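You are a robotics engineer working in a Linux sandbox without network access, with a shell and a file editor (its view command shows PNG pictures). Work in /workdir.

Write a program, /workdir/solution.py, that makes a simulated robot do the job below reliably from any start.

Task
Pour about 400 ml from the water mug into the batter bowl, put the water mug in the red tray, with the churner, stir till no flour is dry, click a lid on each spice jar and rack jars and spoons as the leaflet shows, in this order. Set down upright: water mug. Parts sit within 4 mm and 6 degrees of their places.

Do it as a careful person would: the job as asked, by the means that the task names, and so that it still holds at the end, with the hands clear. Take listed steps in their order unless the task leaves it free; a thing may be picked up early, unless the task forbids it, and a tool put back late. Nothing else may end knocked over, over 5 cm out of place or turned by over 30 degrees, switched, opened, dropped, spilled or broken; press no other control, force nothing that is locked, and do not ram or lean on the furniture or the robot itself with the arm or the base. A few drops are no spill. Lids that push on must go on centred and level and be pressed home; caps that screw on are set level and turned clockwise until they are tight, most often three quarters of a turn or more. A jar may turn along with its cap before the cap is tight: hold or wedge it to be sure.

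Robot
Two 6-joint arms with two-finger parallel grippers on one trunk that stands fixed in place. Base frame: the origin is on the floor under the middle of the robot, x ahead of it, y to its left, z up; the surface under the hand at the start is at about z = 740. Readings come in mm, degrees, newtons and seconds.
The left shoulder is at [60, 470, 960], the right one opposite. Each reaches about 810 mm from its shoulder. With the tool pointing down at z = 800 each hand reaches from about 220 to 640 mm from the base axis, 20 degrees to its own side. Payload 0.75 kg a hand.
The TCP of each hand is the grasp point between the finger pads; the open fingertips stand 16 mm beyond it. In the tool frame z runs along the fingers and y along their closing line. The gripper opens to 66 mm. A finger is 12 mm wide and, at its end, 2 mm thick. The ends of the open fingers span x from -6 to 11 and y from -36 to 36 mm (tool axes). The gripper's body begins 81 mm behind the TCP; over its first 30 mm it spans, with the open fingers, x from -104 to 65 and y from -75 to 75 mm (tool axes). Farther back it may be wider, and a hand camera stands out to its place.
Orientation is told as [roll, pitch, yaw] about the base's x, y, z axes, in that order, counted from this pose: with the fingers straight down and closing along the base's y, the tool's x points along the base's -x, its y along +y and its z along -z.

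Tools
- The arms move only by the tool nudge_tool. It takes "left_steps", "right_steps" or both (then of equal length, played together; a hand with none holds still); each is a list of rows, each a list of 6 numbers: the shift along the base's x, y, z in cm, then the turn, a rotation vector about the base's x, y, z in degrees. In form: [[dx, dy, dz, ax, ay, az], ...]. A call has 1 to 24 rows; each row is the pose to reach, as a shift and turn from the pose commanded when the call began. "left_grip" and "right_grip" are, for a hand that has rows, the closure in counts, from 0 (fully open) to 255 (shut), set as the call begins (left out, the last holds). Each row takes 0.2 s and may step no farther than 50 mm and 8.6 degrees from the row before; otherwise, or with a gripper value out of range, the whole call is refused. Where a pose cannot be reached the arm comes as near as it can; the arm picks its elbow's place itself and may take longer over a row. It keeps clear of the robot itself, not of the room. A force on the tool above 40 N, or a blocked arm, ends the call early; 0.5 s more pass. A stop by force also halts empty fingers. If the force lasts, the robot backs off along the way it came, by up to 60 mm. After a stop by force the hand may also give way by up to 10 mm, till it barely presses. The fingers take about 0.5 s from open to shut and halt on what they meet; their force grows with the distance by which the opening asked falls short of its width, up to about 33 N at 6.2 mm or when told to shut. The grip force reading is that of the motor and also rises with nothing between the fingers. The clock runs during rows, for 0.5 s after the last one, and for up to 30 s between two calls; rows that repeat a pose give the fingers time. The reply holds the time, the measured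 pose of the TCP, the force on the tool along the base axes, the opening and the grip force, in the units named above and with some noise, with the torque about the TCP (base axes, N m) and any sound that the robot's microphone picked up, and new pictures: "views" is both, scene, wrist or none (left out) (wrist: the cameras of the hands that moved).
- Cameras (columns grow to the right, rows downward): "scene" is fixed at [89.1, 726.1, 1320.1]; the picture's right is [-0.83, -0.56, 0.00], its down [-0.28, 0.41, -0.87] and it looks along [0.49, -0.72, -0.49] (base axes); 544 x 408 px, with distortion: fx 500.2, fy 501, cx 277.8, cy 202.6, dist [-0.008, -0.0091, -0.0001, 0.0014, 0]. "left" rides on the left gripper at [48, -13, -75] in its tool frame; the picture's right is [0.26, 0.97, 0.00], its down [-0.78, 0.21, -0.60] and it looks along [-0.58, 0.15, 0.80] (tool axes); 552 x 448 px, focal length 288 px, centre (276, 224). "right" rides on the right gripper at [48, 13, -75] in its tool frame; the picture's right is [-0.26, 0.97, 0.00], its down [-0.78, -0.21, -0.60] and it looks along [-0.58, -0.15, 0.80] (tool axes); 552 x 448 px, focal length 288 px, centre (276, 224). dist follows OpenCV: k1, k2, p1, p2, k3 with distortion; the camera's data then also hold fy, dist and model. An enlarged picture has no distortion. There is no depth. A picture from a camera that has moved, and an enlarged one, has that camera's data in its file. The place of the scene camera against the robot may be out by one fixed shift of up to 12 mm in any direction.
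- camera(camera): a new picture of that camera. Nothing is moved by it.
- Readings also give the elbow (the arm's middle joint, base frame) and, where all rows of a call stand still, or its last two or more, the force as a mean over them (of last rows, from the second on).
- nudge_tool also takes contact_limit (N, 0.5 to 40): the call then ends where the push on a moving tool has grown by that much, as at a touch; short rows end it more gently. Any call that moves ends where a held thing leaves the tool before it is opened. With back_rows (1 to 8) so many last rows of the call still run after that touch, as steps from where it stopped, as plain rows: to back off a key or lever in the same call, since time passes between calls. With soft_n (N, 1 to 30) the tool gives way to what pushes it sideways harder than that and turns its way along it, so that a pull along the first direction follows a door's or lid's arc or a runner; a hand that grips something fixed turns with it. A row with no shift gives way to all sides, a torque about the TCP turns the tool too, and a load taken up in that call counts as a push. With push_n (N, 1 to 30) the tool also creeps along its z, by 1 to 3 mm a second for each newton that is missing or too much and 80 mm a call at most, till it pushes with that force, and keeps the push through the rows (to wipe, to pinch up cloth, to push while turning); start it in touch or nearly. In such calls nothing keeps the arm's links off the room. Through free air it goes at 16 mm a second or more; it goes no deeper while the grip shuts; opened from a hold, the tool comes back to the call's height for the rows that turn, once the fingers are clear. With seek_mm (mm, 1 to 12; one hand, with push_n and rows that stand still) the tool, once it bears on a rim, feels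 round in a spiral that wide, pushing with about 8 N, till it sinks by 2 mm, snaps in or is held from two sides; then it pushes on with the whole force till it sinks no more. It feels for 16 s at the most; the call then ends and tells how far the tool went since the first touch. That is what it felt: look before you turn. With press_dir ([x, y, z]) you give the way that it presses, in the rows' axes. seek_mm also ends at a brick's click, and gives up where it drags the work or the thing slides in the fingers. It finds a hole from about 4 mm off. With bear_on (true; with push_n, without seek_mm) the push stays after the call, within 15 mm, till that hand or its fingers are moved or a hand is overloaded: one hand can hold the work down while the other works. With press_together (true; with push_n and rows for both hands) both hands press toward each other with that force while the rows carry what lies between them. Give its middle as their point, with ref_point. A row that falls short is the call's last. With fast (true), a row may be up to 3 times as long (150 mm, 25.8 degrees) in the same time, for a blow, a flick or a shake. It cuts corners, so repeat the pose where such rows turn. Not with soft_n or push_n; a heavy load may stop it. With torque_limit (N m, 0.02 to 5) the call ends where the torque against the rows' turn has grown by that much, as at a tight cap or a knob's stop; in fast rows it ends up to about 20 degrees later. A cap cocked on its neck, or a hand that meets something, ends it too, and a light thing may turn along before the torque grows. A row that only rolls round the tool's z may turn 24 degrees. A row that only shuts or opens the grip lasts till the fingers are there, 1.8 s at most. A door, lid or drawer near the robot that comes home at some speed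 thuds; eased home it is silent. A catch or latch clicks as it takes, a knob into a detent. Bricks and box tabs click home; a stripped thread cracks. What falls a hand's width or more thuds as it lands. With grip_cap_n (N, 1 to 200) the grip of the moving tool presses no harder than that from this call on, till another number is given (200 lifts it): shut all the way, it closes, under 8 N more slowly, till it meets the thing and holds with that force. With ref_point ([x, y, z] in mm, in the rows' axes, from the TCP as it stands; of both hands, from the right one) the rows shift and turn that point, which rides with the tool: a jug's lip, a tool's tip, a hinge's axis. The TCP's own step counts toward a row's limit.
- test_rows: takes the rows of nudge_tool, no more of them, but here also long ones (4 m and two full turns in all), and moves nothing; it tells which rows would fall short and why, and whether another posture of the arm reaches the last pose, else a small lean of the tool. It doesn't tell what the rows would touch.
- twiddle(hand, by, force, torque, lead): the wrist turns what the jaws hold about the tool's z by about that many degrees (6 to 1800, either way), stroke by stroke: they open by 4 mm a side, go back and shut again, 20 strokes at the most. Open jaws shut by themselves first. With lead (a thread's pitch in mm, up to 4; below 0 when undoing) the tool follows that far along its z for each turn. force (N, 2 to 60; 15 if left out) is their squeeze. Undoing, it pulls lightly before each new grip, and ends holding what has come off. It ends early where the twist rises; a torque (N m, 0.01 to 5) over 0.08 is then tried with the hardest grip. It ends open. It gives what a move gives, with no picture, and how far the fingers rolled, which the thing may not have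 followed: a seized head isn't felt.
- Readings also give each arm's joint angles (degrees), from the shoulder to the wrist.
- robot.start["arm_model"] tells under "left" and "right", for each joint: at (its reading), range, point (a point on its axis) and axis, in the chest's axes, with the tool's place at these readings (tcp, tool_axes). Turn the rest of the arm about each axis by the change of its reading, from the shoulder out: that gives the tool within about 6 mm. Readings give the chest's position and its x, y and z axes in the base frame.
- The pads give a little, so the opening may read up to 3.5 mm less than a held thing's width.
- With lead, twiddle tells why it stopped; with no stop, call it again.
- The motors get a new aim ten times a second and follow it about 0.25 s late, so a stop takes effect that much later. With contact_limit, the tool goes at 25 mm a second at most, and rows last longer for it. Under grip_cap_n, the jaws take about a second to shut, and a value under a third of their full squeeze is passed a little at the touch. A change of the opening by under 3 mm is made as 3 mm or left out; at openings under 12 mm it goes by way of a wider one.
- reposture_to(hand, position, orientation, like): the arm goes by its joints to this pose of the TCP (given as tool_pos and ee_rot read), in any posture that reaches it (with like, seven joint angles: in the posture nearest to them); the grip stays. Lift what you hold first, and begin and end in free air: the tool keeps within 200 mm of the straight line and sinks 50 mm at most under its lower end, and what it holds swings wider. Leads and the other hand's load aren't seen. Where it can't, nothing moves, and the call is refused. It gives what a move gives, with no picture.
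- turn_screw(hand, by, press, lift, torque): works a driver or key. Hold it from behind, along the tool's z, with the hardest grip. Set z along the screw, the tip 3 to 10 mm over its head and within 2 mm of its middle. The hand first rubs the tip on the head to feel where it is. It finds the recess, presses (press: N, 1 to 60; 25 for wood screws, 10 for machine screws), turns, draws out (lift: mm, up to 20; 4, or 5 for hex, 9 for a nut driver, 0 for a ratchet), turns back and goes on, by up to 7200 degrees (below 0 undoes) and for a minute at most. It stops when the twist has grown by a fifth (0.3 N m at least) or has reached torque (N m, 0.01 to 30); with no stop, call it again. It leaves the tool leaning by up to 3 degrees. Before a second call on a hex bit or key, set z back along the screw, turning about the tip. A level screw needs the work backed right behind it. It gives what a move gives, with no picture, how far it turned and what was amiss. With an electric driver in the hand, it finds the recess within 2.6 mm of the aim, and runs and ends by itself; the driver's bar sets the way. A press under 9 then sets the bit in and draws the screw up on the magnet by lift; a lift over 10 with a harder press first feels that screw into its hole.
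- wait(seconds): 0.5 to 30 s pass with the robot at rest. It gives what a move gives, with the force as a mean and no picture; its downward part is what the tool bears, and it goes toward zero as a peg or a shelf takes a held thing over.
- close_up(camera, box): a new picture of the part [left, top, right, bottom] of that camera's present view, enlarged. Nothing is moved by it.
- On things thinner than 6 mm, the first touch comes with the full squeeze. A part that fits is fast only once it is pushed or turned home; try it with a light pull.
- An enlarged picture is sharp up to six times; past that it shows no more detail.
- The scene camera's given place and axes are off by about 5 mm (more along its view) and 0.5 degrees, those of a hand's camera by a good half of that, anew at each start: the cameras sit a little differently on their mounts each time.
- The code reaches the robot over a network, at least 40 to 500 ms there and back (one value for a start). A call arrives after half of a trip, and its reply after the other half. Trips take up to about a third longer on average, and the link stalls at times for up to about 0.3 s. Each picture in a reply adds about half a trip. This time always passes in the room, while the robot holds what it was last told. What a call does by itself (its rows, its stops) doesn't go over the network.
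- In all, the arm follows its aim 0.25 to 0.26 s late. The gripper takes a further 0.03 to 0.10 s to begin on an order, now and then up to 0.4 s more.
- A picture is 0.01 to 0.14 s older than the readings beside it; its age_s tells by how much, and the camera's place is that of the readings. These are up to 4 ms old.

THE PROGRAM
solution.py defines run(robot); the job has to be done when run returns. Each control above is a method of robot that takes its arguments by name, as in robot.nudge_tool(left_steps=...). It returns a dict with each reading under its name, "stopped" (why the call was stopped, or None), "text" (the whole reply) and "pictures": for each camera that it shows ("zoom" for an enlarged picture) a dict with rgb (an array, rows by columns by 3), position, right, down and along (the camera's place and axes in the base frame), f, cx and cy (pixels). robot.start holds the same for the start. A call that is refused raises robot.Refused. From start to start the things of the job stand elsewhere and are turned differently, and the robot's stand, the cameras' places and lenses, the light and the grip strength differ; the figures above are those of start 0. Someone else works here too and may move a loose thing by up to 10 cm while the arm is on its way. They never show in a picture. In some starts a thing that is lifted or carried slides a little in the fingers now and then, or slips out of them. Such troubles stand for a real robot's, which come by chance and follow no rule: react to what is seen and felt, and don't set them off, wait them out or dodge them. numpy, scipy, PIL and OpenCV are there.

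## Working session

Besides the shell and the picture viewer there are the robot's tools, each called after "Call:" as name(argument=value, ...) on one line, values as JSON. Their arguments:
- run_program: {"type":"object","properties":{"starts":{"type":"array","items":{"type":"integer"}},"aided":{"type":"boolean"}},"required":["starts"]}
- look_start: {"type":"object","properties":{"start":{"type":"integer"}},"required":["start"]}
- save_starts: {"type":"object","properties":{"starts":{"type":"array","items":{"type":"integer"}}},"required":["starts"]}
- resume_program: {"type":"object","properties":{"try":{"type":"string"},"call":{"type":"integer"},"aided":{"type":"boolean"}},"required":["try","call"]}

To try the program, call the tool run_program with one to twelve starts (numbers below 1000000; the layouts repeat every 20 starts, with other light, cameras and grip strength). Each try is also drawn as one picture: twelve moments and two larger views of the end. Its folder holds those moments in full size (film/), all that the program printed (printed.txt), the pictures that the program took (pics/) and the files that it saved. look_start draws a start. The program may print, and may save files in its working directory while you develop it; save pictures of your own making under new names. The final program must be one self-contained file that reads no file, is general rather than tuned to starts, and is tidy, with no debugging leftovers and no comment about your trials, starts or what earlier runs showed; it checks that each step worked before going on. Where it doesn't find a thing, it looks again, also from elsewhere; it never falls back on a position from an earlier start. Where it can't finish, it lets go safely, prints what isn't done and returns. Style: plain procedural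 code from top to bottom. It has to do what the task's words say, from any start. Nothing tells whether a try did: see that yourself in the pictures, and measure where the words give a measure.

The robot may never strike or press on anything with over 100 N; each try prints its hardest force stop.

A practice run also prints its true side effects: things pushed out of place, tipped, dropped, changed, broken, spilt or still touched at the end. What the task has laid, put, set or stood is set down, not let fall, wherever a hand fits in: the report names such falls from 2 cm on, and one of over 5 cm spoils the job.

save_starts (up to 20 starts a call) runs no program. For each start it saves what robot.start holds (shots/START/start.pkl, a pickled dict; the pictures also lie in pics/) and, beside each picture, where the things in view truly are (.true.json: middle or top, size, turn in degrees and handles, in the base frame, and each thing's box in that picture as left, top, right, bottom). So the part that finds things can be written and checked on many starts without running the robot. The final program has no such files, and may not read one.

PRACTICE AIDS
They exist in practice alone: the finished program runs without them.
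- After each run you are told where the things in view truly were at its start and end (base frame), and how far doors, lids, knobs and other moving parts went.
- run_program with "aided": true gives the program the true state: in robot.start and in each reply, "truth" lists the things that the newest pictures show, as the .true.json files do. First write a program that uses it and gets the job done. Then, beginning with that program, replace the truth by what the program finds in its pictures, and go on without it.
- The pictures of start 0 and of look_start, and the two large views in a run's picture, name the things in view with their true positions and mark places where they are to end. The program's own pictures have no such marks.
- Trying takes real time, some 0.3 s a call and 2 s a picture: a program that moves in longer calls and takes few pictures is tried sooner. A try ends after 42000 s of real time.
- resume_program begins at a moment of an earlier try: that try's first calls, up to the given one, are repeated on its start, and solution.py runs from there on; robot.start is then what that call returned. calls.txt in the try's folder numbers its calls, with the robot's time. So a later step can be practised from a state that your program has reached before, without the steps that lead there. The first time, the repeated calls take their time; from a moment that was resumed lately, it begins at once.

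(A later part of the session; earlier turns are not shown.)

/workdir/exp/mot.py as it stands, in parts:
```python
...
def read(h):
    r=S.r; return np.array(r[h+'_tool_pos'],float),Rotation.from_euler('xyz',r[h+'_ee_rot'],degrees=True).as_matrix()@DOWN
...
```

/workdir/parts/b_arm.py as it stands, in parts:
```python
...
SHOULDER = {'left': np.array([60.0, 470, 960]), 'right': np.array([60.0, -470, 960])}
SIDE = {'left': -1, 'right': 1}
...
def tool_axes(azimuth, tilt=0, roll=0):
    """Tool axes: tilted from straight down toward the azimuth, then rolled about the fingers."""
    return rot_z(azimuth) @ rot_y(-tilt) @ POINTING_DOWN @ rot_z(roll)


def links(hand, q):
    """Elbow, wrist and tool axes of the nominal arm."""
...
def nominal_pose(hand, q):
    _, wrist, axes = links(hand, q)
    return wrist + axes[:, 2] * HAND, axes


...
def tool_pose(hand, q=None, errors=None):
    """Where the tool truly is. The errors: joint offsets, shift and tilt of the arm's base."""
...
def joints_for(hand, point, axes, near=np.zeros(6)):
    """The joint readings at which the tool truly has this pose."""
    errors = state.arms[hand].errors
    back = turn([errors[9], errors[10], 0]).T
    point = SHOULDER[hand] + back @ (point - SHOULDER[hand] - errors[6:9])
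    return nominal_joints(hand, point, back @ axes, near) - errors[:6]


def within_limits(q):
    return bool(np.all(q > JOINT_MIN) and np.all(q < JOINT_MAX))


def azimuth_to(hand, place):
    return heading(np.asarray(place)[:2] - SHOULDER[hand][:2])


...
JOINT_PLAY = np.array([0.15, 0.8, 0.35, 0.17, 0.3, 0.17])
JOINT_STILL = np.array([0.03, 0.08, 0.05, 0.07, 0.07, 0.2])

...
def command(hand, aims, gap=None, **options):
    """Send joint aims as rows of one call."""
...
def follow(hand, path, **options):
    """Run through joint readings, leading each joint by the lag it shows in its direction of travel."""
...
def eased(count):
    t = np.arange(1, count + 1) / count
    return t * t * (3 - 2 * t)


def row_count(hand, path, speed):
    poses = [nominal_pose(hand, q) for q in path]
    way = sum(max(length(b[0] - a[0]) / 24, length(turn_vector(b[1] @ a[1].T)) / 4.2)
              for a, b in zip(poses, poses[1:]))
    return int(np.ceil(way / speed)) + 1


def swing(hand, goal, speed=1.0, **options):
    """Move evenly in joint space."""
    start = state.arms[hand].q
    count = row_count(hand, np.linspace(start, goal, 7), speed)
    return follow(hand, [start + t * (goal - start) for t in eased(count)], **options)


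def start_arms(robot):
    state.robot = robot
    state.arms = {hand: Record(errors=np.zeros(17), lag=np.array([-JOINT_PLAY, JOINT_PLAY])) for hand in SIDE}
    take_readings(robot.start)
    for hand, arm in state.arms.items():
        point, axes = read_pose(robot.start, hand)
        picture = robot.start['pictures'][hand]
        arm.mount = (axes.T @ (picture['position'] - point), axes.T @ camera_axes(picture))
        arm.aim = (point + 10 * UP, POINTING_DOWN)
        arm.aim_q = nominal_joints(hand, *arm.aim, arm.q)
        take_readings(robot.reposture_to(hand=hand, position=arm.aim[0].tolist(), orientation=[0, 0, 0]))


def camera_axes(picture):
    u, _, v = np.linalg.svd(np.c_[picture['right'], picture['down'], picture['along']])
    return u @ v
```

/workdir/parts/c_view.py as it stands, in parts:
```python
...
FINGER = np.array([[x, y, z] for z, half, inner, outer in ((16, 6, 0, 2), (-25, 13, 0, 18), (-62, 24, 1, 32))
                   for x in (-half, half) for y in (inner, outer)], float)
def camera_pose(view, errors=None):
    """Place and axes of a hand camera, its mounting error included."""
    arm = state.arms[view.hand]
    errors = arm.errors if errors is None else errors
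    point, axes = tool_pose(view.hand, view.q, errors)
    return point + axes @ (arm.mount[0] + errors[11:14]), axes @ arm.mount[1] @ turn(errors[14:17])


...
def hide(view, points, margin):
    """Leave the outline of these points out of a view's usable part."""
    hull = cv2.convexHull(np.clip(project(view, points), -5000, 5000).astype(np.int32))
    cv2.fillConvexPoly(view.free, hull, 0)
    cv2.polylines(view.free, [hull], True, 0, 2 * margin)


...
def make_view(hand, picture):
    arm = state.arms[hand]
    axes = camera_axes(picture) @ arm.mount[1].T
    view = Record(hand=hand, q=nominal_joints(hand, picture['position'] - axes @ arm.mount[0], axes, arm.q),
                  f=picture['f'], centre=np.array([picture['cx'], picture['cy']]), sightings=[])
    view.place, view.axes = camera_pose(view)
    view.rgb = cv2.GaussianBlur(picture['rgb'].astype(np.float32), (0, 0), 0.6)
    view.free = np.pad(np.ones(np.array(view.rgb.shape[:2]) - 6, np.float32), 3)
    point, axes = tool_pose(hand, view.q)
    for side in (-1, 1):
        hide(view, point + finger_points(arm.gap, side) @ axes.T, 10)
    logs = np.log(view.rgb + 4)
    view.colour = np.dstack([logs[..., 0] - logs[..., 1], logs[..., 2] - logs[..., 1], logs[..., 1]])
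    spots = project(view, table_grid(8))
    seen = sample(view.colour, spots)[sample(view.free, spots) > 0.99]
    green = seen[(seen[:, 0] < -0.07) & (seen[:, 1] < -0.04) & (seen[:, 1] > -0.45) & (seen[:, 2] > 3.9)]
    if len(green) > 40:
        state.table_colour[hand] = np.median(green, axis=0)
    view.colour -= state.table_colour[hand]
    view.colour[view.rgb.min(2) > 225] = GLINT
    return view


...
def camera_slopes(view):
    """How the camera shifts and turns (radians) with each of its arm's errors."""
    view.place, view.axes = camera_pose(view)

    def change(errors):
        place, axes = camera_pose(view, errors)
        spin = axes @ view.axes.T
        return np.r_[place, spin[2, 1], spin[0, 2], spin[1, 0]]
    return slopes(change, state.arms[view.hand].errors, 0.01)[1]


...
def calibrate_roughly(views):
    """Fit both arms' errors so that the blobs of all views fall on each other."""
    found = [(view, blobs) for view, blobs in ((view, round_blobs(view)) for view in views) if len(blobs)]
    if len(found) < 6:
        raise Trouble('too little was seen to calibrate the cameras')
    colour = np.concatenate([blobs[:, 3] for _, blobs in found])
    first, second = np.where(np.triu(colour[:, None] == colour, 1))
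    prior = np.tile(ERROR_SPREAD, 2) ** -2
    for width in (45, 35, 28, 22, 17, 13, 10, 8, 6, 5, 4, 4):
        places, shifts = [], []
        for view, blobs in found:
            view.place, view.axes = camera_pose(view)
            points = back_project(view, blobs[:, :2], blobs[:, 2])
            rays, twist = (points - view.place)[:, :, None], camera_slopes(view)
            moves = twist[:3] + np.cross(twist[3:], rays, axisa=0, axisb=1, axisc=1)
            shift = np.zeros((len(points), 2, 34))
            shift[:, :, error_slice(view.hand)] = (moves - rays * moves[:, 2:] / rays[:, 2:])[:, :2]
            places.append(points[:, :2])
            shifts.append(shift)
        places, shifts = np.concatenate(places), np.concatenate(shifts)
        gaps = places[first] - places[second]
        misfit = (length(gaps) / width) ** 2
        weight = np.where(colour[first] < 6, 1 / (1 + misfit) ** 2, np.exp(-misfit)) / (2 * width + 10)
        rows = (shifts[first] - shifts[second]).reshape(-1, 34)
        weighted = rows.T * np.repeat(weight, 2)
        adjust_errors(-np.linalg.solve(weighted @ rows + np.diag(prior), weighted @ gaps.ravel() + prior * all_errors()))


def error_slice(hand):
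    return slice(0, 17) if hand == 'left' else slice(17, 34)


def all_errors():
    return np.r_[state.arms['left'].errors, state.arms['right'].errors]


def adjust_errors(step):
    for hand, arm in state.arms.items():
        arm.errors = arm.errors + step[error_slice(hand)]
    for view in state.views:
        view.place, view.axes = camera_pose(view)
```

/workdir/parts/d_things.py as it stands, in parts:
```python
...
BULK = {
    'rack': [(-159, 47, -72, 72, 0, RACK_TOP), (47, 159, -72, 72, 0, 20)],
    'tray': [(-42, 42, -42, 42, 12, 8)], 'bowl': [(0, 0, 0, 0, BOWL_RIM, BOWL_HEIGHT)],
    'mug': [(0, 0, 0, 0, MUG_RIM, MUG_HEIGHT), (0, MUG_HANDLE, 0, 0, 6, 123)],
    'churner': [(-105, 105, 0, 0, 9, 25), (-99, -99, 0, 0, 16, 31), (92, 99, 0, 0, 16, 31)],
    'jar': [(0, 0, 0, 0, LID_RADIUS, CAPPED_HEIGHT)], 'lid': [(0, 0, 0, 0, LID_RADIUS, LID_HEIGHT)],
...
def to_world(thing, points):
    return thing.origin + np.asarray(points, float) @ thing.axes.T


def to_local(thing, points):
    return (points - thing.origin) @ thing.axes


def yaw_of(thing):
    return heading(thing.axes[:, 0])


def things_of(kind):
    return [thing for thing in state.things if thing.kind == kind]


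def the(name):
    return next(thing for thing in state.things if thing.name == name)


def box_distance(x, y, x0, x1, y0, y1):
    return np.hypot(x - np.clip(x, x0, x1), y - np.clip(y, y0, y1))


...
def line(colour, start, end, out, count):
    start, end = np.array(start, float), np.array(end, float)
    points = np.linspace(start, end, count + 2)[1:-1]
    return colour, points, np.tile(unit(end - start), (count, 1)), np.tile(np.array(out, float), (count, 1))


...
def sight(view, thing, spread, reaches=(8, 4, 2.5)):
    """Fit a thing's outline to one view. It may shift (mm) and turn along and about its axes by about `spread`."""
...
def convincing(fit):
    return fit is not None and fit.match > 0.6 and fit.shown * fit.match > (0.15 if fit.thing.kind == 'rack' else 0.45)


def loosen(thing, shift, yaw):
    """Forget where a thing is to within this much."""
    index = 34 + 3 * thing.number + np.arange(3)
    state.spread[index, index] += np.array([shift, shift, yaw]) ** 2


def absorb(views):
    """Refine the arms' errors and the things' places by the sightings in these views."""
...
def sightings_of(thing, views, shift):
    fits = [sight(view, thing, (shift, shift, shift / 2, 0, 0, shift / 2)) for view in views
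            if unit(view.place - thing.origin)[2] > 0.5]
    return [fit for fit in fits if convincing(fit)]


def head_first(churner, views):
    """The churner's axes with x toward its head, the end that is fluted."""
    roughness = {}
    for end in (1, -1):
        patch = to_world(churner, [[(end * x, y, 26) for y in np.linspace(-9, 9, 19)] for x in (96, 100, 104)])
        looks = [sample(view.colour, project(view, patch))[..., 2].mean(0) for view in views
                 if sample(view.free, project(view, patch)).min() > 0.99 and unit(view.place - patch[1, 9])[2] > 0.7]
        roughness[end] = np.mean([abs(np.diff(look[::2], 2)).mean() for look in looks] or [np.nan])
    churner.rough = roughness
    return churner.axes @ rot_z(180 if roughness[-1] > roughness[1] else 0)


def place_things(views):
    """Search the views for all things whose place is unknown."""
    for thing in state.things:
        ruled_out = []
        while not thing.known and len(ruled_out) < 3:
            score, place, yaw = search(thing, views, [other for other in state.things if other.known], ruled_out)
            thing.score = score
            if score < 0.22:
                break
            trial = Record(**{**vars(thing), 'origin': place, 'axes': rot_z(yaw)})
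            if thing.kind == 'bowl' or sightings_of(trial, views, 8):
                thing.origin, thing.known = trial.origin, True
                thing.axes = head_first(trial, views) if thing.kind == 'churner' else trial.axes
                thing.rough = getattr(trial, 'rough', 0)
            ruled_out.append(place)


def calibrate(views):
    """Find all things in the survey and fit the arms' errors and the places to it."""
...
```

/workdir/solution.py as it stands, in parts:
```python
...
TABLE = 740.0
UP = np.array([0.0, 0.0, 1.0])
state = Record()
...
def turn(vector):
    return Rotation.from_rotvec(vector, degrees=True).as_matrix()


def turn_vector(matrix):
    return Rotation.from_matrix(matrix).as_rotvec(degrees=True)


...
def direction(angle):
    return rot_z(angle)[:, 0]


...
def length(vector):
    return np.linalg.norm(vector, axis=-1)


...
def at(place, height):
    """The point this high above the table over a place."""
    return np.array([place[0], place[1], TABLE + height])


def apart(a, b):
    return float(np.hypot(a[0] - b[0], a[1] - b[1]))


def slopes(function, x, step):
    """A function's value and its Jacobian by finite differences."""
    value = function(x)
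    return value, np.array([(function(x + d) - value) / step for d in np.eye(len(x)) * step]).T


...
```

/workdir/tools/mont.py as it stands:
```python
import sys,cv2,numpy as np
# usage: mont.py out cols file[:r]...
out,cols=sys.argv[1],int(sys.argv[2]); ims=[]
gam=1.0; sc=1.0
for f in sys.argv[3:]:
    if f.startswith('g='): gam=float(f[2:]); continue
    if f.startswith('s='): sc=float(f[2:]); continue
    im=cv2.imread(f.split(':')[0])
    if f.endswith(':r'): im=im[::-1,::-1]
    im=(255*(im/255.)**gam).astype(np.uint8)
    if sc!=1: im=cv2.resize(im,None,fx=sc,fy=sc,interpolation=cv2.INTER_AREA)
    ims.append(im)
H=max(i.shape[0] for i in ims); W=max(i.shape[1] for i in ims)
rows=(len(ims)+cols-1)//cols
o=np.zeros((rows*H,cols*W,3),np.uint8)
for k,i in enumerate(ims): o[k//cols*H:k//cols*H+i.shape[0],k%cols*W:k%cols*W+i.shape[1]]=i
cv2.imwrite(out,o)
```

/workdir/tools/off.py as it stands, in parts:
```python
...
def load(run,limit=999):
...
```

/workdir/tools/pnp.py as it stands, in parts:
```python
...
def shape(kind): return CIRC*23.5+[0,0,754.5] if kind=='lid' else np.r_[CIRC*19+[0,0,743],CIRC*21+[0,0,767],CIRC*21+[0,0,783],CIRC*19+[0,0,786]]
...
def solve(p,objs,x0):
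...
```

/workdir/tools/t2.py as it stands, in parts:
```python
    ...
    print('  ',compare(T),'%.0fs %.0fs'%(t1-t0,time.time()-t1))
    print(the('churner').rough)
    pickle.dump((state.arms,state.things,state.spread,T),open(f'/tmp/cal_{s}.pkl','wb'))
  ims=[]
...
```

```bash
cd /workdir
python - <<'EOF'
s=open('parts/c_view.py').read()
s=s.replace("""def adjust_errors(step):
    for hand, arm in state.arms.items():
        arm.errors = arm.errors + step[error_slice(hand)]
    for view in state.views:""","""def adjust_errors(step, views):
    for hand, arm in state.arms.items():
        arm.errors = arm.errors + step[error_slice(hand)]
    for view in views:""")
s=s.replace("""        adjust_errors(-np.linalg.solve(weighted @ rows + np.diag(prior), weighted @ gaps.ravel() + prior * all_errors()))""","""        pull = weighted @ gaps.ravel() + prior * all_errors()
        adjust_errors(-np.linalg.solve(weighted @ rows + np.diag(prior), pull), views)""")
s=s.replace("            view.place, view.axes = camera_pose(view)\n            points = back","            points = back").replace('''arm's errors."""
    view.place, view.axes = camera_pose(view)

''','''arm's errors."""
''')
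open('parts/c_view.py','w').write(s)
s=open('parts/d_things.py').read()
s=s.replace("adjust_errors(step)","adjust_errors(step, views)").replace("    churner.rough = roughness\n","").replace("                thing.rough = getattr(trial, 'rough', 0)\n","")
open('parts/d_things.py','w').write(s)
s=open('tools/t2.py').read().replace("    print(the('churner').rough)\n",""); open('tools/t2.py','w').write(s)
s=open('parts/b_arm.py').read()
s=s.replace("Record(errors=np.zeros(17), lag=np.array([-JOINT_PLAY, JOINT_PLAY])) for hand in SIDE}","Record(errors=np.zeros(17), lag=np.array([-JOINT_PLAY, JOINT_PLAY]), load=None)\n                  for hand in SIDE}")
s=s.replace("def start_arms(",'''def straight_path(hand, point, axes, shares):
    start, start_axes = tool_pose(hand)
    spin = turn_vector(axes @ start_axes.T)
    path = [state.arms[hand].q]
    for t in shares:
        path.append(joints_for(hand, start + t * (point - start), turn(t * spin) @ start_axes, path[-1]))
    return path[1:]


def slide(hand, point, axes, speed=1.0, **options):
    """Move the tool along a straight line."""
    count = row_count(hand, straight_path(hand, point, axes, np.linspace(0, 1, 4)), speed)
    return follow(hand, straight_path(hand, point, axes, eased(count)), **options)


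def settle(hand, point, axes, across=1.0, height=2.0, tries=5, offset=np.zeros(3)):
    """Correct until a point of the tool, given by its offset, is where this pose puts it."""
    for _ in range(tries):
        now, now_axes = tool_pose(hand)
        miss = now + now_axes @ offset - point - axes @ offset
        if length(miss[:2]) < across and abs(miss[2]) < height:
            return
        follow(hand, [joints_for(hand, point, axes, state.arms[hand].q)])


def set_gap(hand, gap, force=200):
    """Work the fingers, the arm at rest."""
    arm = state.arms[hand]
    command(hand, [arm.aim_q] * (4 if force == 200 else 7), gap=gap, grip_cap_n=force)
    return arm.gap


def bear(hand, force, rest, **options):
    """Push with a force at the TCP, by aiming each joint beyond the aim it had at the touch."""
    arm = state.arms[hand]
    levers = slopes(lambda q: nominal_pose(hand, q)[0], arm.q, 0.01)[1]
    goal = rest + np.degrees(levers.T @ force) / 1000 / JOINT_STIFFNESS
    return command(hand, [arm.aim_q + t * (goal - arm.aim_q) for t in (0.3, 0.6, 0.85, 1, 1, 1)], **options)


def start_arms(''').replace("JOINT_STILL =","JOINT_STIFFNESS = np.array([2.0, 5.5, 5.5, 1.5, 1.9, 1.0])  # N m per degree\nJOINT_STILL =")
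open('parts/b_arm.py','w').write(s)
EOF
cat > parts/e_plan.py <<'EOF'

# ---------------------------------------------------------------- planning

# Boxes round the rail, the bracket, the camera and the wrist: x from, x to, half width, z from, z to.
HAND_BOXES = ((-36, 36, 75, -111, -81), (-104, -36, 32, -125, -81), (38, 65, 26, -88, -62), (-40, 40, 42, -215, -111))
HAND_POINTS = np.array([(x, y, z) for x0, x1, half, z0, z1 in HAND_BOXES
                        for x in np.linspace(x0, x1, 4) for y in np.linspace(-half, half, 2 + half // 12)
                        for z in np.linspace(z0, z1, 2 + (z1 - z0) // 40)])
FINGER_POINTS = np.array([FINGER[k:k + 4] + t * (FINGER[k + 4:k + 8] - FINGER[k:k + 4])
                          for k in (0, 4) for t in np.linspace(0, 1, 6)]).reshape(-1, 3)
STAND_FRONT = 190.0


def bulk_points(thing):
    """Points on the foot and the top of a thing, in its frame."""
    return np.array([np.r_[x, y, z] + margin * direction(angle) for x0, x1, y0, y1, margin, top in BULK[thing.kind]
                     for x in np.linspace(x0, x1, 1 + int((x1 - x0) / 30 + 0.9)) for y in {y0, y1}
                     for z in (0, top) for angle in range(0, 360, 45)])


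def moving_points(hand, q, gap=None):
    """Points on the hand, the forearm and the load."""
    arm = state.arms[hand]
    point, axes = tool_pose(hand, q)
    opening = [0, (arm.gap if gap is None else gap) / 2, 0]
    local = [HAND_POINTS] + [(FINGER_POINTS + opening) * [1, side, 1] for side in (-1, 1)]
    if arm.load:
        local.append(to_world(arm.grasp, arm.load_points))
    elbow, wrist, _ = links(hand, q)
    return np.r_[point + np.concatenate(local) @ axes.T, np.linspace(elbow, wrist, 8) - 45 * UP]


def clearance(points, ignore=()):
    """The least distance of these points from the things on the table and the leaflet."""
    least = 999.0
    for thing in state.things:
        if not thing.known or any(thing is other for other in ignore):
            continue
        x, y, z = to_local(thing, points).T
        for x0, x1, y0, y1, margin, top in BULK[thing.kind]:
            across, above = box_distance(x, y, x0, x1, y0, y1) - margin, z - top
            least = min(least, np.where((across > 0) & (above > 0), np.hypot(across, above), np.maximum(across, above)).min())
    if the('rack').known:
        x, y, z = to_local(state.leaflet, points).T
        least = min(least, np.max([(85 + 0.42 * z - y) * 0.92, abs(x + 15) - 245, z - 275], axis=0).min())
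    return least


def path_clearance(hand, path, ignore=()):
    """The least distance from anything, the table and the robot's stand included."""
    points = np.concatenate([moving_points(hand, q) for q in path])
    stand = np.maximum(points[:, 0] - STAND_FRONT + 30, points[:, 2] - TABLE - 130).min()
    return min(clearance(points[points[:, 2] < TABLE + 330], ignore) if points[:, 2].min() < TABLE + 330 else 999,
               points[:, 2].min() - TABLE, stand)


def raised(hand, q, height):
    """The same hand pose lifted to a height, and drawn in as far as that takes."""
    point, axes = tool_pose(hand, q)
    point = at(point, max(height, point[2] - TABLE))
    for back in range(0, 200, 15):
        lifted = joints_for(hand, point - back * direction(azimuth_to(hand, point)), axes, q)
        if within_limits(lifted):
            return lifted
    return q


def travel(hand, goal, speed=1.0):
    """Go to a joint pose by the lowest way that keeps clear."""
    arm = state.arms[hand]
    other = 'left' if hand == 'right' else 'right'
    if SIDE[other] * tool_pose(other)[0][1] > -380:
        park(other)
    need = min(22, path_clearance(hand, [arm.q]) - 2, path_clearance(hand, [goal]) - 2)
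    for height in (0, 110, 150, 200, 260, 330):
        corners = [arm.q, raised(hand, arm.q, height), raised(hand, goal, height), goal]
        if path_clearance(hand, np.concatenate([np.linspace(a, b, 14) for a, b in zip(corners, corners[1:])])) > need:
            break
    for corner in corners[1:]:
        if abs(corner - arm.q).max() > 0.7:
            swing(hand, corner, speed)


def park(hand):
    home = joints_for(hand, SHOULDER[hand] + [280, -SIDE[hand] * 30, 90], tool_axes(0))
    other = 'left' if hand == 'right' else 'right'
    swing(hand, raised(hand, state.arms[hand].q, 260))
    swing(hand, home)


def stances(hand, place, tilt):
    """Tool axes with a level closing line for working at a place, each with how awkward it is."""
    azimuth = azimuth_to(hand, place)
    if tilt == 0:
        return [(tool_axes(azimuth, 0, roll), abs(roll) / 45) for roll in range(-150, 151, 15)]
    return [(tool_axes(azimuth + swerve, tilt), abs(swerve) / 15) for swerve in range(-60, 61, 10)]


def way_clearance(hand, poses, gap, ignore):
    """Clearance of the hand along straight lines through poses; None if the arm cannot follow them."""
    path = [joints_for(hand, a + t * (b - a), axes) for (a, axes), (b, _) in zip(poses, poses[1:]) for t in (0, 0.2, 0.5, 1)]
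    if not all(within_limits(q) and abs(q[3]) < 80 and (abs(q[4]) > 8 or abs(q[3]) < 3) for q in path):
        return None
    points = np.concatenate([moving_points(hand, q, gap) for q in path])
    return clearance(points, ignore)


# ----------------------------------------------------------------- looking

SURVEY = {  # reach, azimuth, height, tilt, roll
    'right': [(350, 25, 310, 20, 90), (330, 35, 230, -25, 60), (380, 20, 270, -25, 30), (410, 40, 230, -15, 15),
              (400, 35, 340, 5, 0), (330, 5, 320, -25, 0), (440, -5, 260, -5, -15), (270, 45, 250, 30, -45),
              (390, 45, 340, 10, -105), (480, 25, 250, 35, -135)],
    'left': [(510, -55, 360, 10, -150), (450, -50, 240, 10, -135), (370, -35, 260, 30, -135), (490, -65, 270, 35, -105),
             (420, -50, 300, -15, -30), (460, -15, 330, 25, 0), (270, -15, 300, 10, 30), (430, -35, 250, -25, 60),
             (450, -15, 240, 40, 105), (500, 0, 300, 30, 150)],
}


def take_view(hand):
    """A picture from a hand at rest, less what its load hides."""
    arm = state.arms[hand]
    reply = command(hand, [arm.aim_q], views='wrist')
    view = make_view(hand, reply['pictures'][hand])
    view.load_free = view.free.copy()
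    if arm.load:
        point, axes = tool_pose(hand, view.q)
        hide(view, point + to_world(arm.grasp, arm.load_points) @ axes.T, 8)
    return view


def survey_pose(hand, reach, azimuth, height, tilt, roll):
    return joints_for(hand, at(SHOULDER[hand] + reach * direction(azimuth), height), tool_axes(azimuth, tilt, roll))


def survey():
    state.table_colour, state.things = {}, []
    views = []
    park('left')
    for hand, poses in SURVEY.items():
        for pose in poses:
            swing(hand, survey_pose(hand, *pose))
            views.append(take_view(hand))
        park(hand)
    calibrate(views)
    state.leaflet = Record(origin=the('rack').origin, axes=the('rack').axes)
    return views


def look(hand, target):
    """Measure a thing anew from where the hand is. True if it is about where it was thought to be."""
    view = take_view(hand)
    fit = sight(view, target, (8, 8, 1, 0, 0, 5), (20, 10, 5, 3))
    if not convincing(fit):
        return False
    jump = apart(fit.origin, target.origin)
    target.origin, target.axes = at(fit.origin, target.origin[2] - TABLE), fit.axes
    loosen(target, max(0.7, jump), 0.3 if jump < 2 else 3)
    view.sightings = [fit]
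    for thing in state.things:
        if thing.known and thing is not target:
            view.sightings += [fit for fit in sightings_of(thing, [view], 3) if apart(fit.origin, thing.origin) < 2.5]
    absorb([view])
    return True


def held_pose(hand):
    point, axes = tool_pose(hand)
    grasp = state.arms[hand].grasp
    return point + axes @ grasp.origin, axes @ grasp.axes


def note_grasp(hand, origin, axes):
    """Keep a pose as the load's, in the tool's frame."""
    point, tool = tool_pose(hand)
    state.arms[hand].grasp = Record(origin=(origin - point) @ tool, axes=tool.T @ axes)


def take_up(hand, thing):
    arm = state.arms[hand]
    arm.load, arm.load_points, thing.known = thing, bulk_points(thing), False
    note_grasp(hand, thing.origin, thing.axes)


def sight_load(hand, spread):
    """Fit the load's outline to a new picture."""
    view = take_view(hand)
    view.free = view.load_free
    origin, axes = held_pose(hand)
    return sight(view, Record(**{**vars(state.arms[hand].load), 'origin': origin, 'axes': axes}), spread, (20, 10, 5, 3))

EOF
cat > parts/dbg.py <<'EOF'

# ---- development harness
import pickle, time, traceback, os, sys
np.set_printoptions(precision=2, suppress=True, linewidth=200)
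LOG = []
DBG = open('dbg.txt', 'w', buffering=1) if os.getcwd().startswith('/workdir/runs') else sys.stdout
def D(*a): print('[%d]' % state.robot.n, *['%.2f' % x if isinstance(x, float) else x for x in a], file=DBG)
class Proxy:
    def __init__(s, r, n=0): s._r = r; s.start = r.start; s.Refused = r.Refused; s.n = n; s.truth = {}
    def __getattr__(s, name):
        f = getattr(s._r, name)
        def g(**k):
            r = f(**k); s.n += 1
            d = dict(r)
            if d.get('pictures'):
                d['pictures'] = {c: dict(p, rgb=cv2.imencode('.png', np.ascontiguousarray(p['rgb']))[1]) for c, p in d['pictures'].items()}
            extra = [l for l in r['text'].split('\n') if not l.startswith(('t:', 'left_', 'right_', 'chest', 'picture', 'truth')) and l.strip()]
            if extra and name != 'camera' and name != 'close_up': D('TEXT', ' / '.join(extra)[:300])
            LOG.append((name, k, d)); return r
        return g
def dump(): pickle.dump((dict(state.robot.start), LOG), open('log.pkl', 'wb'))
def checkpoint(tag):
    d = {k: v for k, v in vars(state).items() if k not in ('robot', 'reply')}
    pickle.dump((state.robot.n, d), open('ck_%s.pkl' % tag, 'wb')); D('checkpoint', tag)
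def restore(robot, path):
    n, d = pickle.load(open('/workdir/runs/' + path + '.pkl', 'rb')); vars(state).update(d); state.robot = Proxy(robot, n); state.reply = robot.start
def snap(name, cam='scene', point=None, size=120):
    if point is None: p = state.robot.camera(camera=cam)['pictures'][cam]
    else:
        p = state.robot.camera(camera=cam)['pictures'][cam]; d = (point - p['position']) @ camera_axes(p); u = d[:2] / d[2] * p['f'] + [p['cx'], p['cy']]
        H, W = p['rgb'].shape[:2]; w = size / d[2] * p['f']; x, y = np.clip(u[0], w, W - w), np.clip(u[1], .75 * w, H - .75 * w)
        p = state.robot.close_up(camera=cam, box=[int(x - w), int(y - .75 * w), int(x + w), int(y + .75 * w)])['pictures']['zoom']
    cv2.imwrite(name + '.png', p['rgb'][..., ::-1])
def truth(word):
    r = state.robot.camera(camera='scene'); return [(t['name'][:8], t.get('centre'), t['yaw'], t.get('tilt'), t.get('foot_top_z')) for t in r.get('truth', []) if word in t['name']]
def guarded(f):
    def run(robot):
        try: f(robot)
        except Exception: D(traceback.format_exc()[-900:])
        dump()
    return run
EOF
cat > exp/e7.py <<'EOF'
@guarded
def run(robot):
    start_arms(Proxy(robot)); views=survey()
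    for t in state.things: D(t.name,t.origin,yaw_of(t),t.score,t.known,sum(f.thing is t for v in views for f in v.sightings))
    checkpoint('survey')
EOF
cat > tools/mk.sh <<'EOF'
#!/bin/bash
cd /workdir; cat parts/[a-z]_*.py parts/dbg.py "$@" > solution.py; python -c "import solution"
EOF
chmod +x tools/mk.sh; tools/mk.sh exp/e7.py
```

```text
(no output)
```

Call:
run_program(starts=[0,1], aided=true)

```text
start 0: the program ran to its end; ended at 129 s after 51 calls; force stops 0; side effects: none; picture: runs/010_start0/film.png
truly, at the start (base frame, mm): water mug middle [539.0, 286.0, 805.0], turned 109.0 degrees; batter bowl middle [640.0, 100.0, 780.0], turned -92.0 degrees; mug tray top [734.0, 281.0, 745.0], turned -86.0 degrees; churner middle [455.0, 146.0, 756.0], turned -1.0 degrees; teak spice rack middle [688.0, -176.0, 754.0], turned -92.0 degrees; turmeric jar middle [459.0, -82.0, 769.0], turned -33.0 degrees; chilli jar middle [315.0, -185.0, 769.0], turned -129.0 degrees; mustard jar middle [545.0, -297.0, 769.0], turned -46.0 degrees; salt jar middle [547.0, -162.0, 769.0], turned -137.0 degrees; cumin jar middle [461.0, -318.0, 769.0], turned 82.0 degrees; coriander jar middle [373.0, -276.0, 769.0], turned 89.0 degrees; tasting spoon middle [772.0, -435.0, 758.0], turned -78.0 degrees; tasting spoon middle [684.0, -482.0, 758.0], turned -104.0 degrees; steel jar lid middle [376.0, 252.0, 747.0], turned 15.0 degrees; steel jar lid middle [561.0, -58.0, 747.0], turned -102.0 degrees; steel jar lid middle [347.0, 90.0, 747.0], turned 167.0 degrees
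truly, at the end (base frame, mm): water mug middle [539.0, 286.0, 805.0], turned 109.0 degrees; batter bowl middle [640.0, 100.0, 780.0], turned -92.0 degrees; mug tray top [734.0, 281.0, 745.0], turned -86.0 degrees; churner middle [455.0, 146.0, 756.0], turned -1.0 degrees; teak spice rack middle [688.0, -176.0, 754.0], turned -92.0 degrees; turmeric jar middle [459.0, -82.0, 769.0], turned -33.0 degrees; chilli jar middle [315.0, -185.0, 769.0], turned -129.0 degrees; mustard jar middle [545.0, -297.0, 769.0], turned -46.0 degrees; salt jar middle [547.0, -162.0, 769.0], turned -137.0 degrees; cumin jar middle [461.0, -318.0, 769.0], turned 82.0 degrees; coriander jar middle [373.0, -276.0, 769.0], turned 89.0 degrees; tasting spoon middle [772.0, -435.0, 758.0], turned -78.0 degrees; tasting spoon middle [684.0, -482.0, 758.0], turned -104.0 degrees; steel jar lid middle [376.0, 252.0, 747.0], turned 15.0 degrees; steel jar lid middle [561.0, -58.0, 747.0], turned -102.0 degrees; steel jar lid middle [347.0, 90.0, 747.0], turned 167.0 degrees

start 1: the program ran to its end; ended at 114 s after 51 calls; force stops 0; side effects: none; picture: runs/010_start1/film.png
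truly, at the start (base frame, mm): water mug middle [451.0, 331.0, 805.0], turned -158.0 degrees; batter bowl middle [584.0, 63.0, 780.0], turned -92.0 degrees; mug tray top [622.0, 251.0, 745.0], turned -107.0 degrees; churner middle [450.0, 113.0, 756.0], turned 2.0 degrees; teak spice rack middle [629.0, -243.0, 754.0], turned -91.0 degrees; turmeric jar middle [485.0, -251.0, 769.0], turned 86.0 degrees; chilli jar middle [295.0, 39.0, 769.0], turned 12.0 degrees; mustard jar middle [509.0, -318.0, 769.0], turned 88.0 degrees; salt jar middle [402.0, -280.0, 769.0], turned 46.0 degrees; cumin jar middle [661.0, -519.0, 769.0], turned 92.0 degrees; coriander jar middle [280.0, -264.0, 769.0], turned -162.0 degrees; tasting spoon middle [423.0, -582.0, 758.0], turned 151.0 degrees; tasting spoon middle [570.0, -505.0, 758.0], turned -96.0 degrees; steel jar lid middle [317.0, -43.0, 747.0], turned 149.0 degrees; steel jar lid middle [463.0, -86.0, 747.0], turned 103.0 degrees; steel jar lid middle [490.0, -165.0, 747.0], turned 172.0 degrees
truly, at the end (base frame, mm): water mug middle [451.0, 331.0, 805.0], turned -158.0 degrees; batter bowl middle [584.0, 63.0, 780.0], turned -92.0 degrees; mug tray top [622.0, 251.0, 745.0], turned -107.0 degrees; churner middle [450.0, 113.0, 756.0], turned 2.0 degrees; teak spice rack middle [629.0, -243.0, 754.0], turned -91.0 degrees; turmeric jar middle [485.0, -251.0, 769.0], turned 86.0 degrees; chilli jar middle [295.0, 39.0, 769.0], turned 12.0 degrees; mustard jar middle [509.0, -318.0, 769.0], turned 88.0 degrees; salt jar middle [402.0, -280.0, 769.0], turned 46.0 degrees; cumin jar middle [661.0, -519.0, 769.0], turned 92.0 degrees; coriander jar middle [280.0, -264.0, 769.0], turned -162.0 degrees; tasting spoon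 middle [423.0, -582.0, 758.0], turned 151.0 degrees; tasting spoon middle [570.0, -505.0, 758.0], turned -96.0 degrees; steel jar lid middle [317.0, -43.0, 747.0], turned 149.0 degrees; steel jar lid middle [463.0, -86.0, 747.0], turned 103.0 degrees; steel jar lid middle [490.0, -165.0, 747.0], turned 172.0 degrees
```

```bash
cd /workdir; cat runs/010_start0/dbg.txt | cut -c1-150 | head -40; tail -3 runs/010_start0/calls.txt | cut -c1-200
cat > parts/f_hands.py <<'EOF'

# ---------------------------------------------------------------- handling

HOVER = 85.0
ROUND_GAP = 60.0


def round_grip(thing, tilt):
    """The point on a lid's axis that the pads take hold of, and how far beyond the TCP it lies."""
    top = LID_HEIGHT if thing.kind == 'lid' else CAPPED_HEIGHT
    depth = 8.0 if thing.kind == 'lid' else 6.0
    below = (16 - depth) * np.cos(np.radians(tilt)) + 6 * np.sin(np.radians(tilt))
    return (max(below + 2.5, 9) if thing.kind == 'lid' else top - 7), depth


def best_stance(hand, thing, origin, tilt, lift, gap, ignore):
    """The best tool pose for a round thing with its foot at `origin`: cost, TCP and axes."""
    height, depth = round_grip(thing, tilt)
    best = (np.inf, None, None)
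    for axes, cost in sorted(stances(hand, origin, tilt), key=lambda stance: stance[1]):
        if cost >= best[0]:
            break
        point = origin + height * UP - depth * axes[:, 2]
        way = [(point - HOVER * axes[:, 2], axes), (point, axes), (point + lift * UP, axes)]
        room = way_clearance(hand, way, gap, ignore)
        if room is not None and room > 1.5:
            cost += max(0, 12 - room) ** 2 / 12
            if cost < best[0]:
                best = (cost, point, axes)
    return best


def pick_round(hand, thing, tilt):
    cost, point, axes = best_stance(hand, thing, thing.origin, tilt, 40, ROUND_GAP, [thing])
    offset = point - thing.origin
    set_gap(hand, ROUND_GAP)
    travel(hand, joints_for(hand, point - HOVER * axes[:, 2], axes))
    for back in (30, 0):
        was = thing.origin
        D('look', thing.name, look(hand, thing), thing.origin - was)
        slide(hand, thing.origin + offset - back * axes[:, 2], axes)
    settle(hand, thing.origin + offset, axes, 1.0, 1.2)
    D('at', tool_pose(hand)[0] - thing.origin - offset, 'F', state.arms[hand].force)
    D('gap', set_gap(hand, 0), state.reply[hand + '_gripper_force'], tool_pose(hand)[0] - thing.origin - offset)
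    take_up(hand, thing)
    slide(hand, tool_pose(hand)[0] + 30 * UP, axes)
    fit = sight_load(hand, (4, 4, 0.5, 0, 0, 0))
    D('in hand', fit.match, fit.shown, (fit.origin - held_pose(hand)[0]) @ axes, state.arms[hand].gap)
    note_grasp(hand, fit.origin, fit.axes)


def carry_pose(hand, origin, axes):
    """The tool pose with these axes that brings the load's origin to a place."""
    return origin - axes @ state.arms[hand].grasp.origin, axes


def let_go(hand, gap):
    arm = state.arms[hand]
    arm.load.origin, arm.load.axes = held_pose(hand)
    arm.load = None
    set_gap(hand, gap)

EOF
cat > exp/e8.py <<'EOF'
def cap_test(h, lid, jar, tilt, off):
    arm = state.arms[h]
    pick_round(h, lid, tilt)
    cost, point, axes = best_stance(h, lid, jar.origin + 47 * UP, tilt, 30, 48, [jar])
    p, _ = carry_pose(h, jar.origin + 47 * UP, axes)
    travel(h, joints_for(h, p - 95 * axes[:, 2] - 22 * axes[:, 0], axes))
    was = jar.origin; D('jar look', look(h, jar), jar.origin - was)
    def rel(): o, a = held_pose(h); return np.r_[(o - jar.origin), np.degrees(a[:2, 2])]
    for z in (80, 63):
        slide(h, *carry_pose(h, jar.origin + z * UP + off, axes))
    settle(h, *carry_pose(h, jar.origin + 63 * UP + off, axes), .6, 2, offset=arm.grasp.origin)
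    D('hover', rel(), arm.force)
    for z in (59, 56, 53, 50, 47, 44):
        follow(h, [joints_for(h, *carry_pose(h, jar.origin + z * UP + off, axes))]); D(z, rel(), arm.force)
        if rel()[2] > z + 2.5: break
    rest = arm.aim_q
    for f in (8, 16, 24, 30):
        r = bear(h, -f * UP, rest); D('press', f, rel(), arm.force, arm.gap)
        if 'click' in r['text']: break
    bear(h, 0 * UP, rest); D('released', rel(), arm.force)
    let_go(h, 60); jar.lid = lid
    slide(h, tool_pose(h)[0] - HOVER * axes[:, 2], axes)
    v = take_view(h); f = sight(v, jar, (5, 5, 5, 0, 0, 0), (20, 10, 5, 3)); D('after', f.match, f.origin - jar.origin)
    snap('cap_' + jar.name, h, jar.origin + 50 * UP, 60)
@guarded
def run(robot):
    restore(robot, '010_start1/ck_survey'); h = 'right'
    lids = sorted(things_of('lid'), key=lambda t: apart(t.origin, SHOULDER[h]))
    for lid, name, tilt, off in zip(lids, ('salt', 'mustard', 'turmeric', 'cumin'), (0, 0, 0, 15), ((0, 0, 0), (0, 1.5, 0), (0, 3, 0), (0, 0, 0))):
        cap_test(h, lid, the(name), tilt, np.array(off))
    D(truth('jar')); checkpoint('capped')
EOF
tools/mk.sh exp/e8.py
```

```text
[3] TEXT left joints allow a turn about the tool's z of: [220.0, -120.0]
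[4] TEXT left joints allow a turn about the tool's z of: [160.0, -180.0]
[5] TEXT right joints allow a turn about the tool's z of: [80.0, -260.0]
[6] TEXT right joints allow a turn about the tool's z of: [80.0, -260.0]
[7] TEXT right joints allow a turn about the tool's z of: [110.0, -230.0]
[8] TEXT right joints allow a turn about the tool's z of: [110.0, -230.0]
[9] TEXT right joints allow a turn about the tool's z of: [140.0, -200.0]
[10] TEXT right joints allow a turn about the tool's z of: [140.0, -200.0]
[11] TEXT right joints allow a turn about the tool's z of: [160.0, -190.0]
[12] TEXT right joints allow a turn about the tool's z of: [160.0, -190.0]
[13] TEXT right joints allow a turn about the tool's z of: [170.0, -170.0]
[14] TEXT right joints allow a turn about the tool's z of: [170.0, -170.0]
[15] TEXT right joints allow a turn about the tool's z of: [170.0, -170.0]
[16] TEXT right joints allow a turn about the tool's z of: [170.0, -170.0]
[17] TEXT right joints allow a turn about the tool's z of: [190.0, -160.0]
[18] TEXT right joints allow a turn about the tool's z of: [190.0, -160.0]
[19] TEXT right joints allow a turn about the tool's z of: [220.0, -130.0]
[20] TEXT right joints allow a turn about the tool's z of: [220.0, -130.0]
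[21] TEXT right joints allow a turn about the tool's z of: [280.0, -70.0]
[22] TEXT right joints allow a turn about the tool's z of: [280.0, -70.0]
[23] TEXT right joints allow a turn about the tool's z of: [310.0, -40.0]
[24] TEXT right joints allow a turn about the tool's z of: [310.0, -40.0]
[25] TEXT right joints allow a turn about the tool's z of: [310.0, -40.0]
[26] TEXT right joints allow a turn about the tool's z of: [230.0, -120.0]
[27] TEXT right joints allow a turn about the tool's z of: [180.0, -170.0]
[28] TEXT left joints allow a turn about the tool's z of: [320.0, -20.0]
[29] TEXT left joints allow a turn about the tool's z of: [320.0, -20.0]
[30] TEXT left joints allow a turn about the tool's z of: [320.0, -20.0]
[31] TEXT left joints allow a turn about the tool's z of: [310.0, -40.0]
[32] TEXT left joints allow a turn about the tool's z of: [310.0, -40.0]
[33] TEXT left joints allow a turn about the tool's z of: [310.0, -40.0]
[34] TEXT left joints allow a turn about the tool's z of: [310.0, -40.0]
[35] TEXT left joints allow a turn about the tool's z of: [280.0, -70.0]
[36] TEXT left joints allow a turn about the tool's z of: [280.0, -70.0]
[37] TEXT left joints allow a turn about the tool's z of: [200.0, -140.0]
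[38] TEXT left joints allow a turn about the tool's z of: [200.0, -140.0]
[39] TEXT left joints allow a turn about the tool's z of: [170.0, -170.0]
[40] TEXT left joints allow a turn about the tool's z of: [170.0, -170.0]
[41] TEXT left joints allow a turn about the tool's z of: [140.0, -200.0]
[42] TEXT left joints allow a turn about the tool's z of: [140.0, -200.0]
49 118.7 s nudge_tool
50 124.3 s nudge_tool
51 128.4 s nudge_tool
```

Call:
resume_program(try="010_start1", call=51, aided=true)

```text
start 1: the program ran to its end; ended at 285 s after 131 calls; force stops 0; side effects: none; picture: runs/011_start1/film.png
truly, at the start (base frame, mm): water mug middle [451.0, 331.0, 805.0], turned -158.0 degrees; batter bowl middle [584.0, 63.0, 780.0], turned -92.0 degrees; mug tray top [622.0, 251.0, 745.0], turned -107.0 degrees; churner middle [450.0, 113.0, 756.0], turned 2.0 degrees; teak spice rack middle [629.0, -243.0, 754.0], turned -91.0 degrees; turmeric jar middle [485.0, -251.0, 769.0], turned 86.0 degrees; chilli jar middle [295.0, 39.0, 769.0], turned 12.0 degrees; mustard jar middle [509.0, -318.0, 769.0], turned 88.0 degrees; salt jar middle [402.0, -280.0, 769.0], turned 46.0 degrees; cumin jar middle [661.0, -519.0, 769.0], turned 92.0 degrees; coriander jar middle [280.0, -264.0, 769.0], turned -162.0 degrees; tasting spoon middle [423.0, -582.0, 758.0], turned 151.0 degrees; tasting spoon middle [570.0, -505.0, 758.0], turned -96.0 degrees; steel jar lid middle [317.0, -43.0, 747.0], turned 149.0 degrees; steel jar lid middle [463.0, -86.0, 747.0], turned 103.0 degrees; steel jar lid middle [490.0, -165.0, 747.0], turned 172.0 degrees
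truly, at the end (base frame, mm): water mug middle [451.0, 331.0, 805.0], turned -158.0 degrees; batter bowl middle [584.0, 63.0, 780.0], turned -92.0 degrees; mug tray top [622.0, 251.0, 745.0], turned -107.0 degrees; churner middle [450.0, 113.0, 756.0], turned 2.0 degrees; teak spice rack middle [629.0, -243.0, 754.0], turned -91.0 degrees; turmeric jar middle [483.0, -249.0, 769.0], turned 85.0 degrees; chilli jar middle [295.0, 39.0, 769.0], turned 12.0 degrees; salt jar middle [400.0, -281.0, 769.0], turned 47.0 degrees; cumin jar middle [663.0, -519.0, 769.0], turned 93.0 degrees; coriander jar middle [280.0, -264.0, 769.0], turned -162.0 degrees; tasting spoon middle [423.0, -582.0, 758.0], turned 151.0 degrees; tasting spoon middle [570.0, -505.0, 758.0], turned -96.0 degrees; steel jar lid middle [663.0, -519.0, 794.0], turned 85.0 degrees; steel jar lid middle [463.0, -86.0, 747.0], turned 103.0 degrees; steel jar lid middle [490.0, -165.0, 747.0], turned 172.0 degrees; steel jar lid middle [509.0, -318.0, 794.0], turned 86.0 degrees
```

```bash
cd /workdir; sed -i "s/'picture', 'truth'))/'picture', 'truth', 'left joints', 'right joints'))/" parts/dbg.py; grep -v 'joints allow' runs/011_start1/dbg.txt | cut -c1-220; grep 'joints allow' runs/011_start1/dbg.txt | grep ' / ' | cut -c1-200; python tools/mont.py view/a.png 4 s=.7 g=.8 runs/011_start1/cap_*.png
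```

```text
[54] look lid 2 True [ 0.18 -0.43  0.  ]
[56] look lid 2 True [-0.08  0.56  0.  ]
[57] at [0.43 0.14 0.22] F [ 0.2 -0.1  2.4]
[58] gap 46.90 33.00 [-0.04  0.04 -0.61]
[60] in hand 0.83 0.60 [-0.29 -0.26  0.23] 46.90
[63] jar look True [-0.04 -0.06  0.  ]
[65] hover [-0.48  0.11 62.71 -0.03 -0.04] [ 0.1 -0.4  2.7]
[66] 59 [-0.11  0.33 59.05 -0.09 -0.07] [0.  0.3 2.3]
[67] 56 [ 0.17  0.47 56.29 -0.13 -0.1 ] [0.4 0.3 2.3]
[68] 53 [-0.16  0.24 53.78 -0.17 -0.12] [1.3 0.8 2.2]
[69] 50 [-0.29  0.22 49.48 -0.04 -0.06] [-0.2  0.4  2.4]
[70] 47 [-0.12  0.24 47.27 -0.1  -0.05] [ 0.5 -0.4  5.7]
[71] 44 [ 0.81  0.59 46.97 -0.32 -0.17] [-2.  -1.7 12.2]
[72] press 8 [ 0.75 -0.   45.8  -0.36 -0.19] [ 0.51  0.16 18.51] 46.90
[73] press 16 [ 0.98  0.1  45.75 -0.45 -0.24] [-1.39 -0.38 23.27] 46.90
[74] press 24 [ 0.46  0.07 43.53 -0.27 -0.05] [ 0.59  0.95 23.27] 46.90
[75] press 30 [-1.14 -0.69 38.99  0.27  0.1 ] [ 2.13  2.05 20.55] 46.50
[76] released [-2.46 -1.19 39.08  0.65  0.34] [-1.6  -0.73 -0.65]
[79] after 1.00 [-1.38 -0.24 -2.26]
[84] look lid 1 True [ 0.36 -0.07  0.  ]
[86] look lid 1 True [-0.04  0.02  0.  ]
[89] at [ 0.5  -0.13  0.15] F [-0.2 -0.4  1.8]
[90] gap 46.90 33.30 [ 0.24  0.24 -0.06]
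[92] in hand 0.95 0.63 [0.25 0.74 0.33] 46.90
[94] jar look True [-1.31  0.3   0.  ]
[96] hover [-0.05  1.67 64.4  -0.04  0.05] [1.8 0.6 2.2]
[97] 59 [ 0.04  1.87 59.48 -0.06  0.09] [0.8 0.5 2.1]
[98] 56 [-0.99  1.55 55.77  0.05  0.13] [1.2 0.7 2.8]
[99] 53 [ 0.85  2.16 52.42  0.1   0.09] [-3.9 -0.5  0.5]
[100] 50 [ 0.51  1.3  49.74 -0.18 -0.  ] [2.1 0.6 0.8]
[101] 47 [-0.18  1.18 48.06 -0.02  0.05] [-1.2 -0.4  1.9]
[102] 44 [ 0.29  0.99 46.69 -0.18  0.33] [-3.6 -2.2  8. ]
[103] press 8 [ 0.96  0.92 45.73 -0.34  0.33] [-0.57 -1.22 14.21] 46.90
[104] press 16 [ 0.9   0.99 45.62 -0.31  0.24] [ 1.77 -0.27 20.07] 46.90
[105] press 24 [ 0.94  0.79 44.73 -0.38  0.12] [ 3.18  0.64 23.36] 46.90
[106] press 30 [-0.36  0.37 40.76  0.05  0.26] [ 3.36  0.78 22.53] 46.90
[107] released [-1.55  0.33 41.14  0.35  0.45] [-0.85 -0.68  2.06]
[110] after 1.00 [-0.2   0.4  -1.11]
[115] look lid 5 True [-0.09 -0.18  0.  ]
[117] look lid 5 True [0.11 0.02 0.  ]
[118] at [-0.24 -0.17  0.01] F [-0.1 -0.8  2.2]
[119] gap 46.90 33.20 [-0.34 -0.28 -0.73]
[121] in hand 0.95 0.63 [ 0.03 -0.01 -0.21] 46.90
[123] jar look True [ 0.47 -0.11  0.  ]
[129] hover [-0.31  3.48 62.4   0.11 -0.08] [-7.  -3.2  1.1]
[130] 59 [ 1.04  4.08 60.96 -0.24 -0.26] [1.2 0.1 2.1]
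[131] 56 [ 0.59  2.04 57.31 -0.49  0.13] [2.  0.9 7.3]
[132] 53 [ 1.26  2.82 57.02 -0.63 -0.15] [ 0.1 -1.2  9.5]
[133] press 8 [-1.78  2.11 47.91  0.32 -0.04] [ 0.04 -0.7   5.46] 46.90
[134] press 16 [-2.27  1.87 46.58  0.45  0.03] [-0.19 -0.65 12.43] 46.90
[135] press 24 [-2.33  1.82 46.21  0.41  0.  ] [ 0.76  0.01 19.75] 46.90
[136] press 30 [-2.08  1.92 45.14  0.36 -0.02] [ 1.88  0.21 20.93] 46.90
[137] released [-2.8   1.8  45.61  0.63  0.11] [-2.9  -1.66 -0.11]
[140] after 1.00 [-2.25  1.84 -1.82]
[145] look lid 6 True [-0.44 -0.14  0.  ]
[147] look lid 6 True [ 0.4  -0.01  0.  ]
[153] at [1.52 1.75 1.29] F [ 2.9  5.6 -4.2]
[154] gap 46.90 33.30 [1.07 1.17 1.35]
[156] in hand 0.89 0.63 [ 0.51 -0.91 -0.8 ] 46.90
[159] jar look True [-1.26  0.47  0.  ]
[165] hover [ 0.25  0.5  62.66  0.53 -0.31] [ 5.5  0.2 -2.9]
[166] 59 [ 0.38 -0.82 58.07  0.62  0.01] [-4.9  0.6  1.8]
[167] 56 [ 1.66 -0.94 58.23  0.28  0.04] [ 1.  -0.6  1.9]
[168] 53 [-1.62 -0.33 50.27  0.83 -0.11] [-8.2  0.8  1.1]
[169] 50 [ 0.77  0.43 50.38  0.51 -0.32] [-10.3   0.5   1.3]
[170] 47 [-0.64  0.22 46.53  0.64 -0.2 ] [-9.5  0.7  0.7]
[171] 44 [ 0.55 -1.02 47.17  0.34  0.01] [-7.4  0.9  3.7]
[172] press 8 [ 1.38 -1.18 46.62  0.12 -0.18] [-6.44  0.62  9.91] 46.90
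[173] press 16 [ 1.41 -0.93 46.48  0.13 -0.08] [-4.03  0.63 17.22] 46.90
[174] press 24 [ 1.52 -1.16 45.52  0.06 -0.16] [-6.46  0.75 21.77] 46.90
[175] press 30 [-0.09 -1.12 41.82  0.49 -0.19] [ 4.57 -0.25 22.52] 46.90
[176] released [-0.26 -1.01 42.37  0.63 -0.17] [-6.21  0.43  0.56]
[179] after 0.93 [ 1.49 -0.26 -0.95]
[182] [('turmeric', [483.0, -249.0, 769.0], 85.0, 0, [740.0, 798.0]), ('chilli j', [295.0, 39.0, 769.0], 12.0, 0, [740.0, 798.0]), ('salt jar', [400.0, -281.0, 769.0], 47.0, 0, [740.0, 798.0]), ('cumin ja', [663.0, -519.
[182] checkpoint capped
[72] TEXT right joints allow a turn about the tool's z of: [170.0, -170.0] / heard: snap
[103] TEXT right joints allow a turn about the tool's z of: [170.0, -170.0] / heard: snap
[136] TEXT right joints allow a turn about the tool's z of: [170.0, -170.0] / heard: snap
[174] TEXT right joints allow a turn about the tool's z of: [170.0, -170.0] / heard: snap
```

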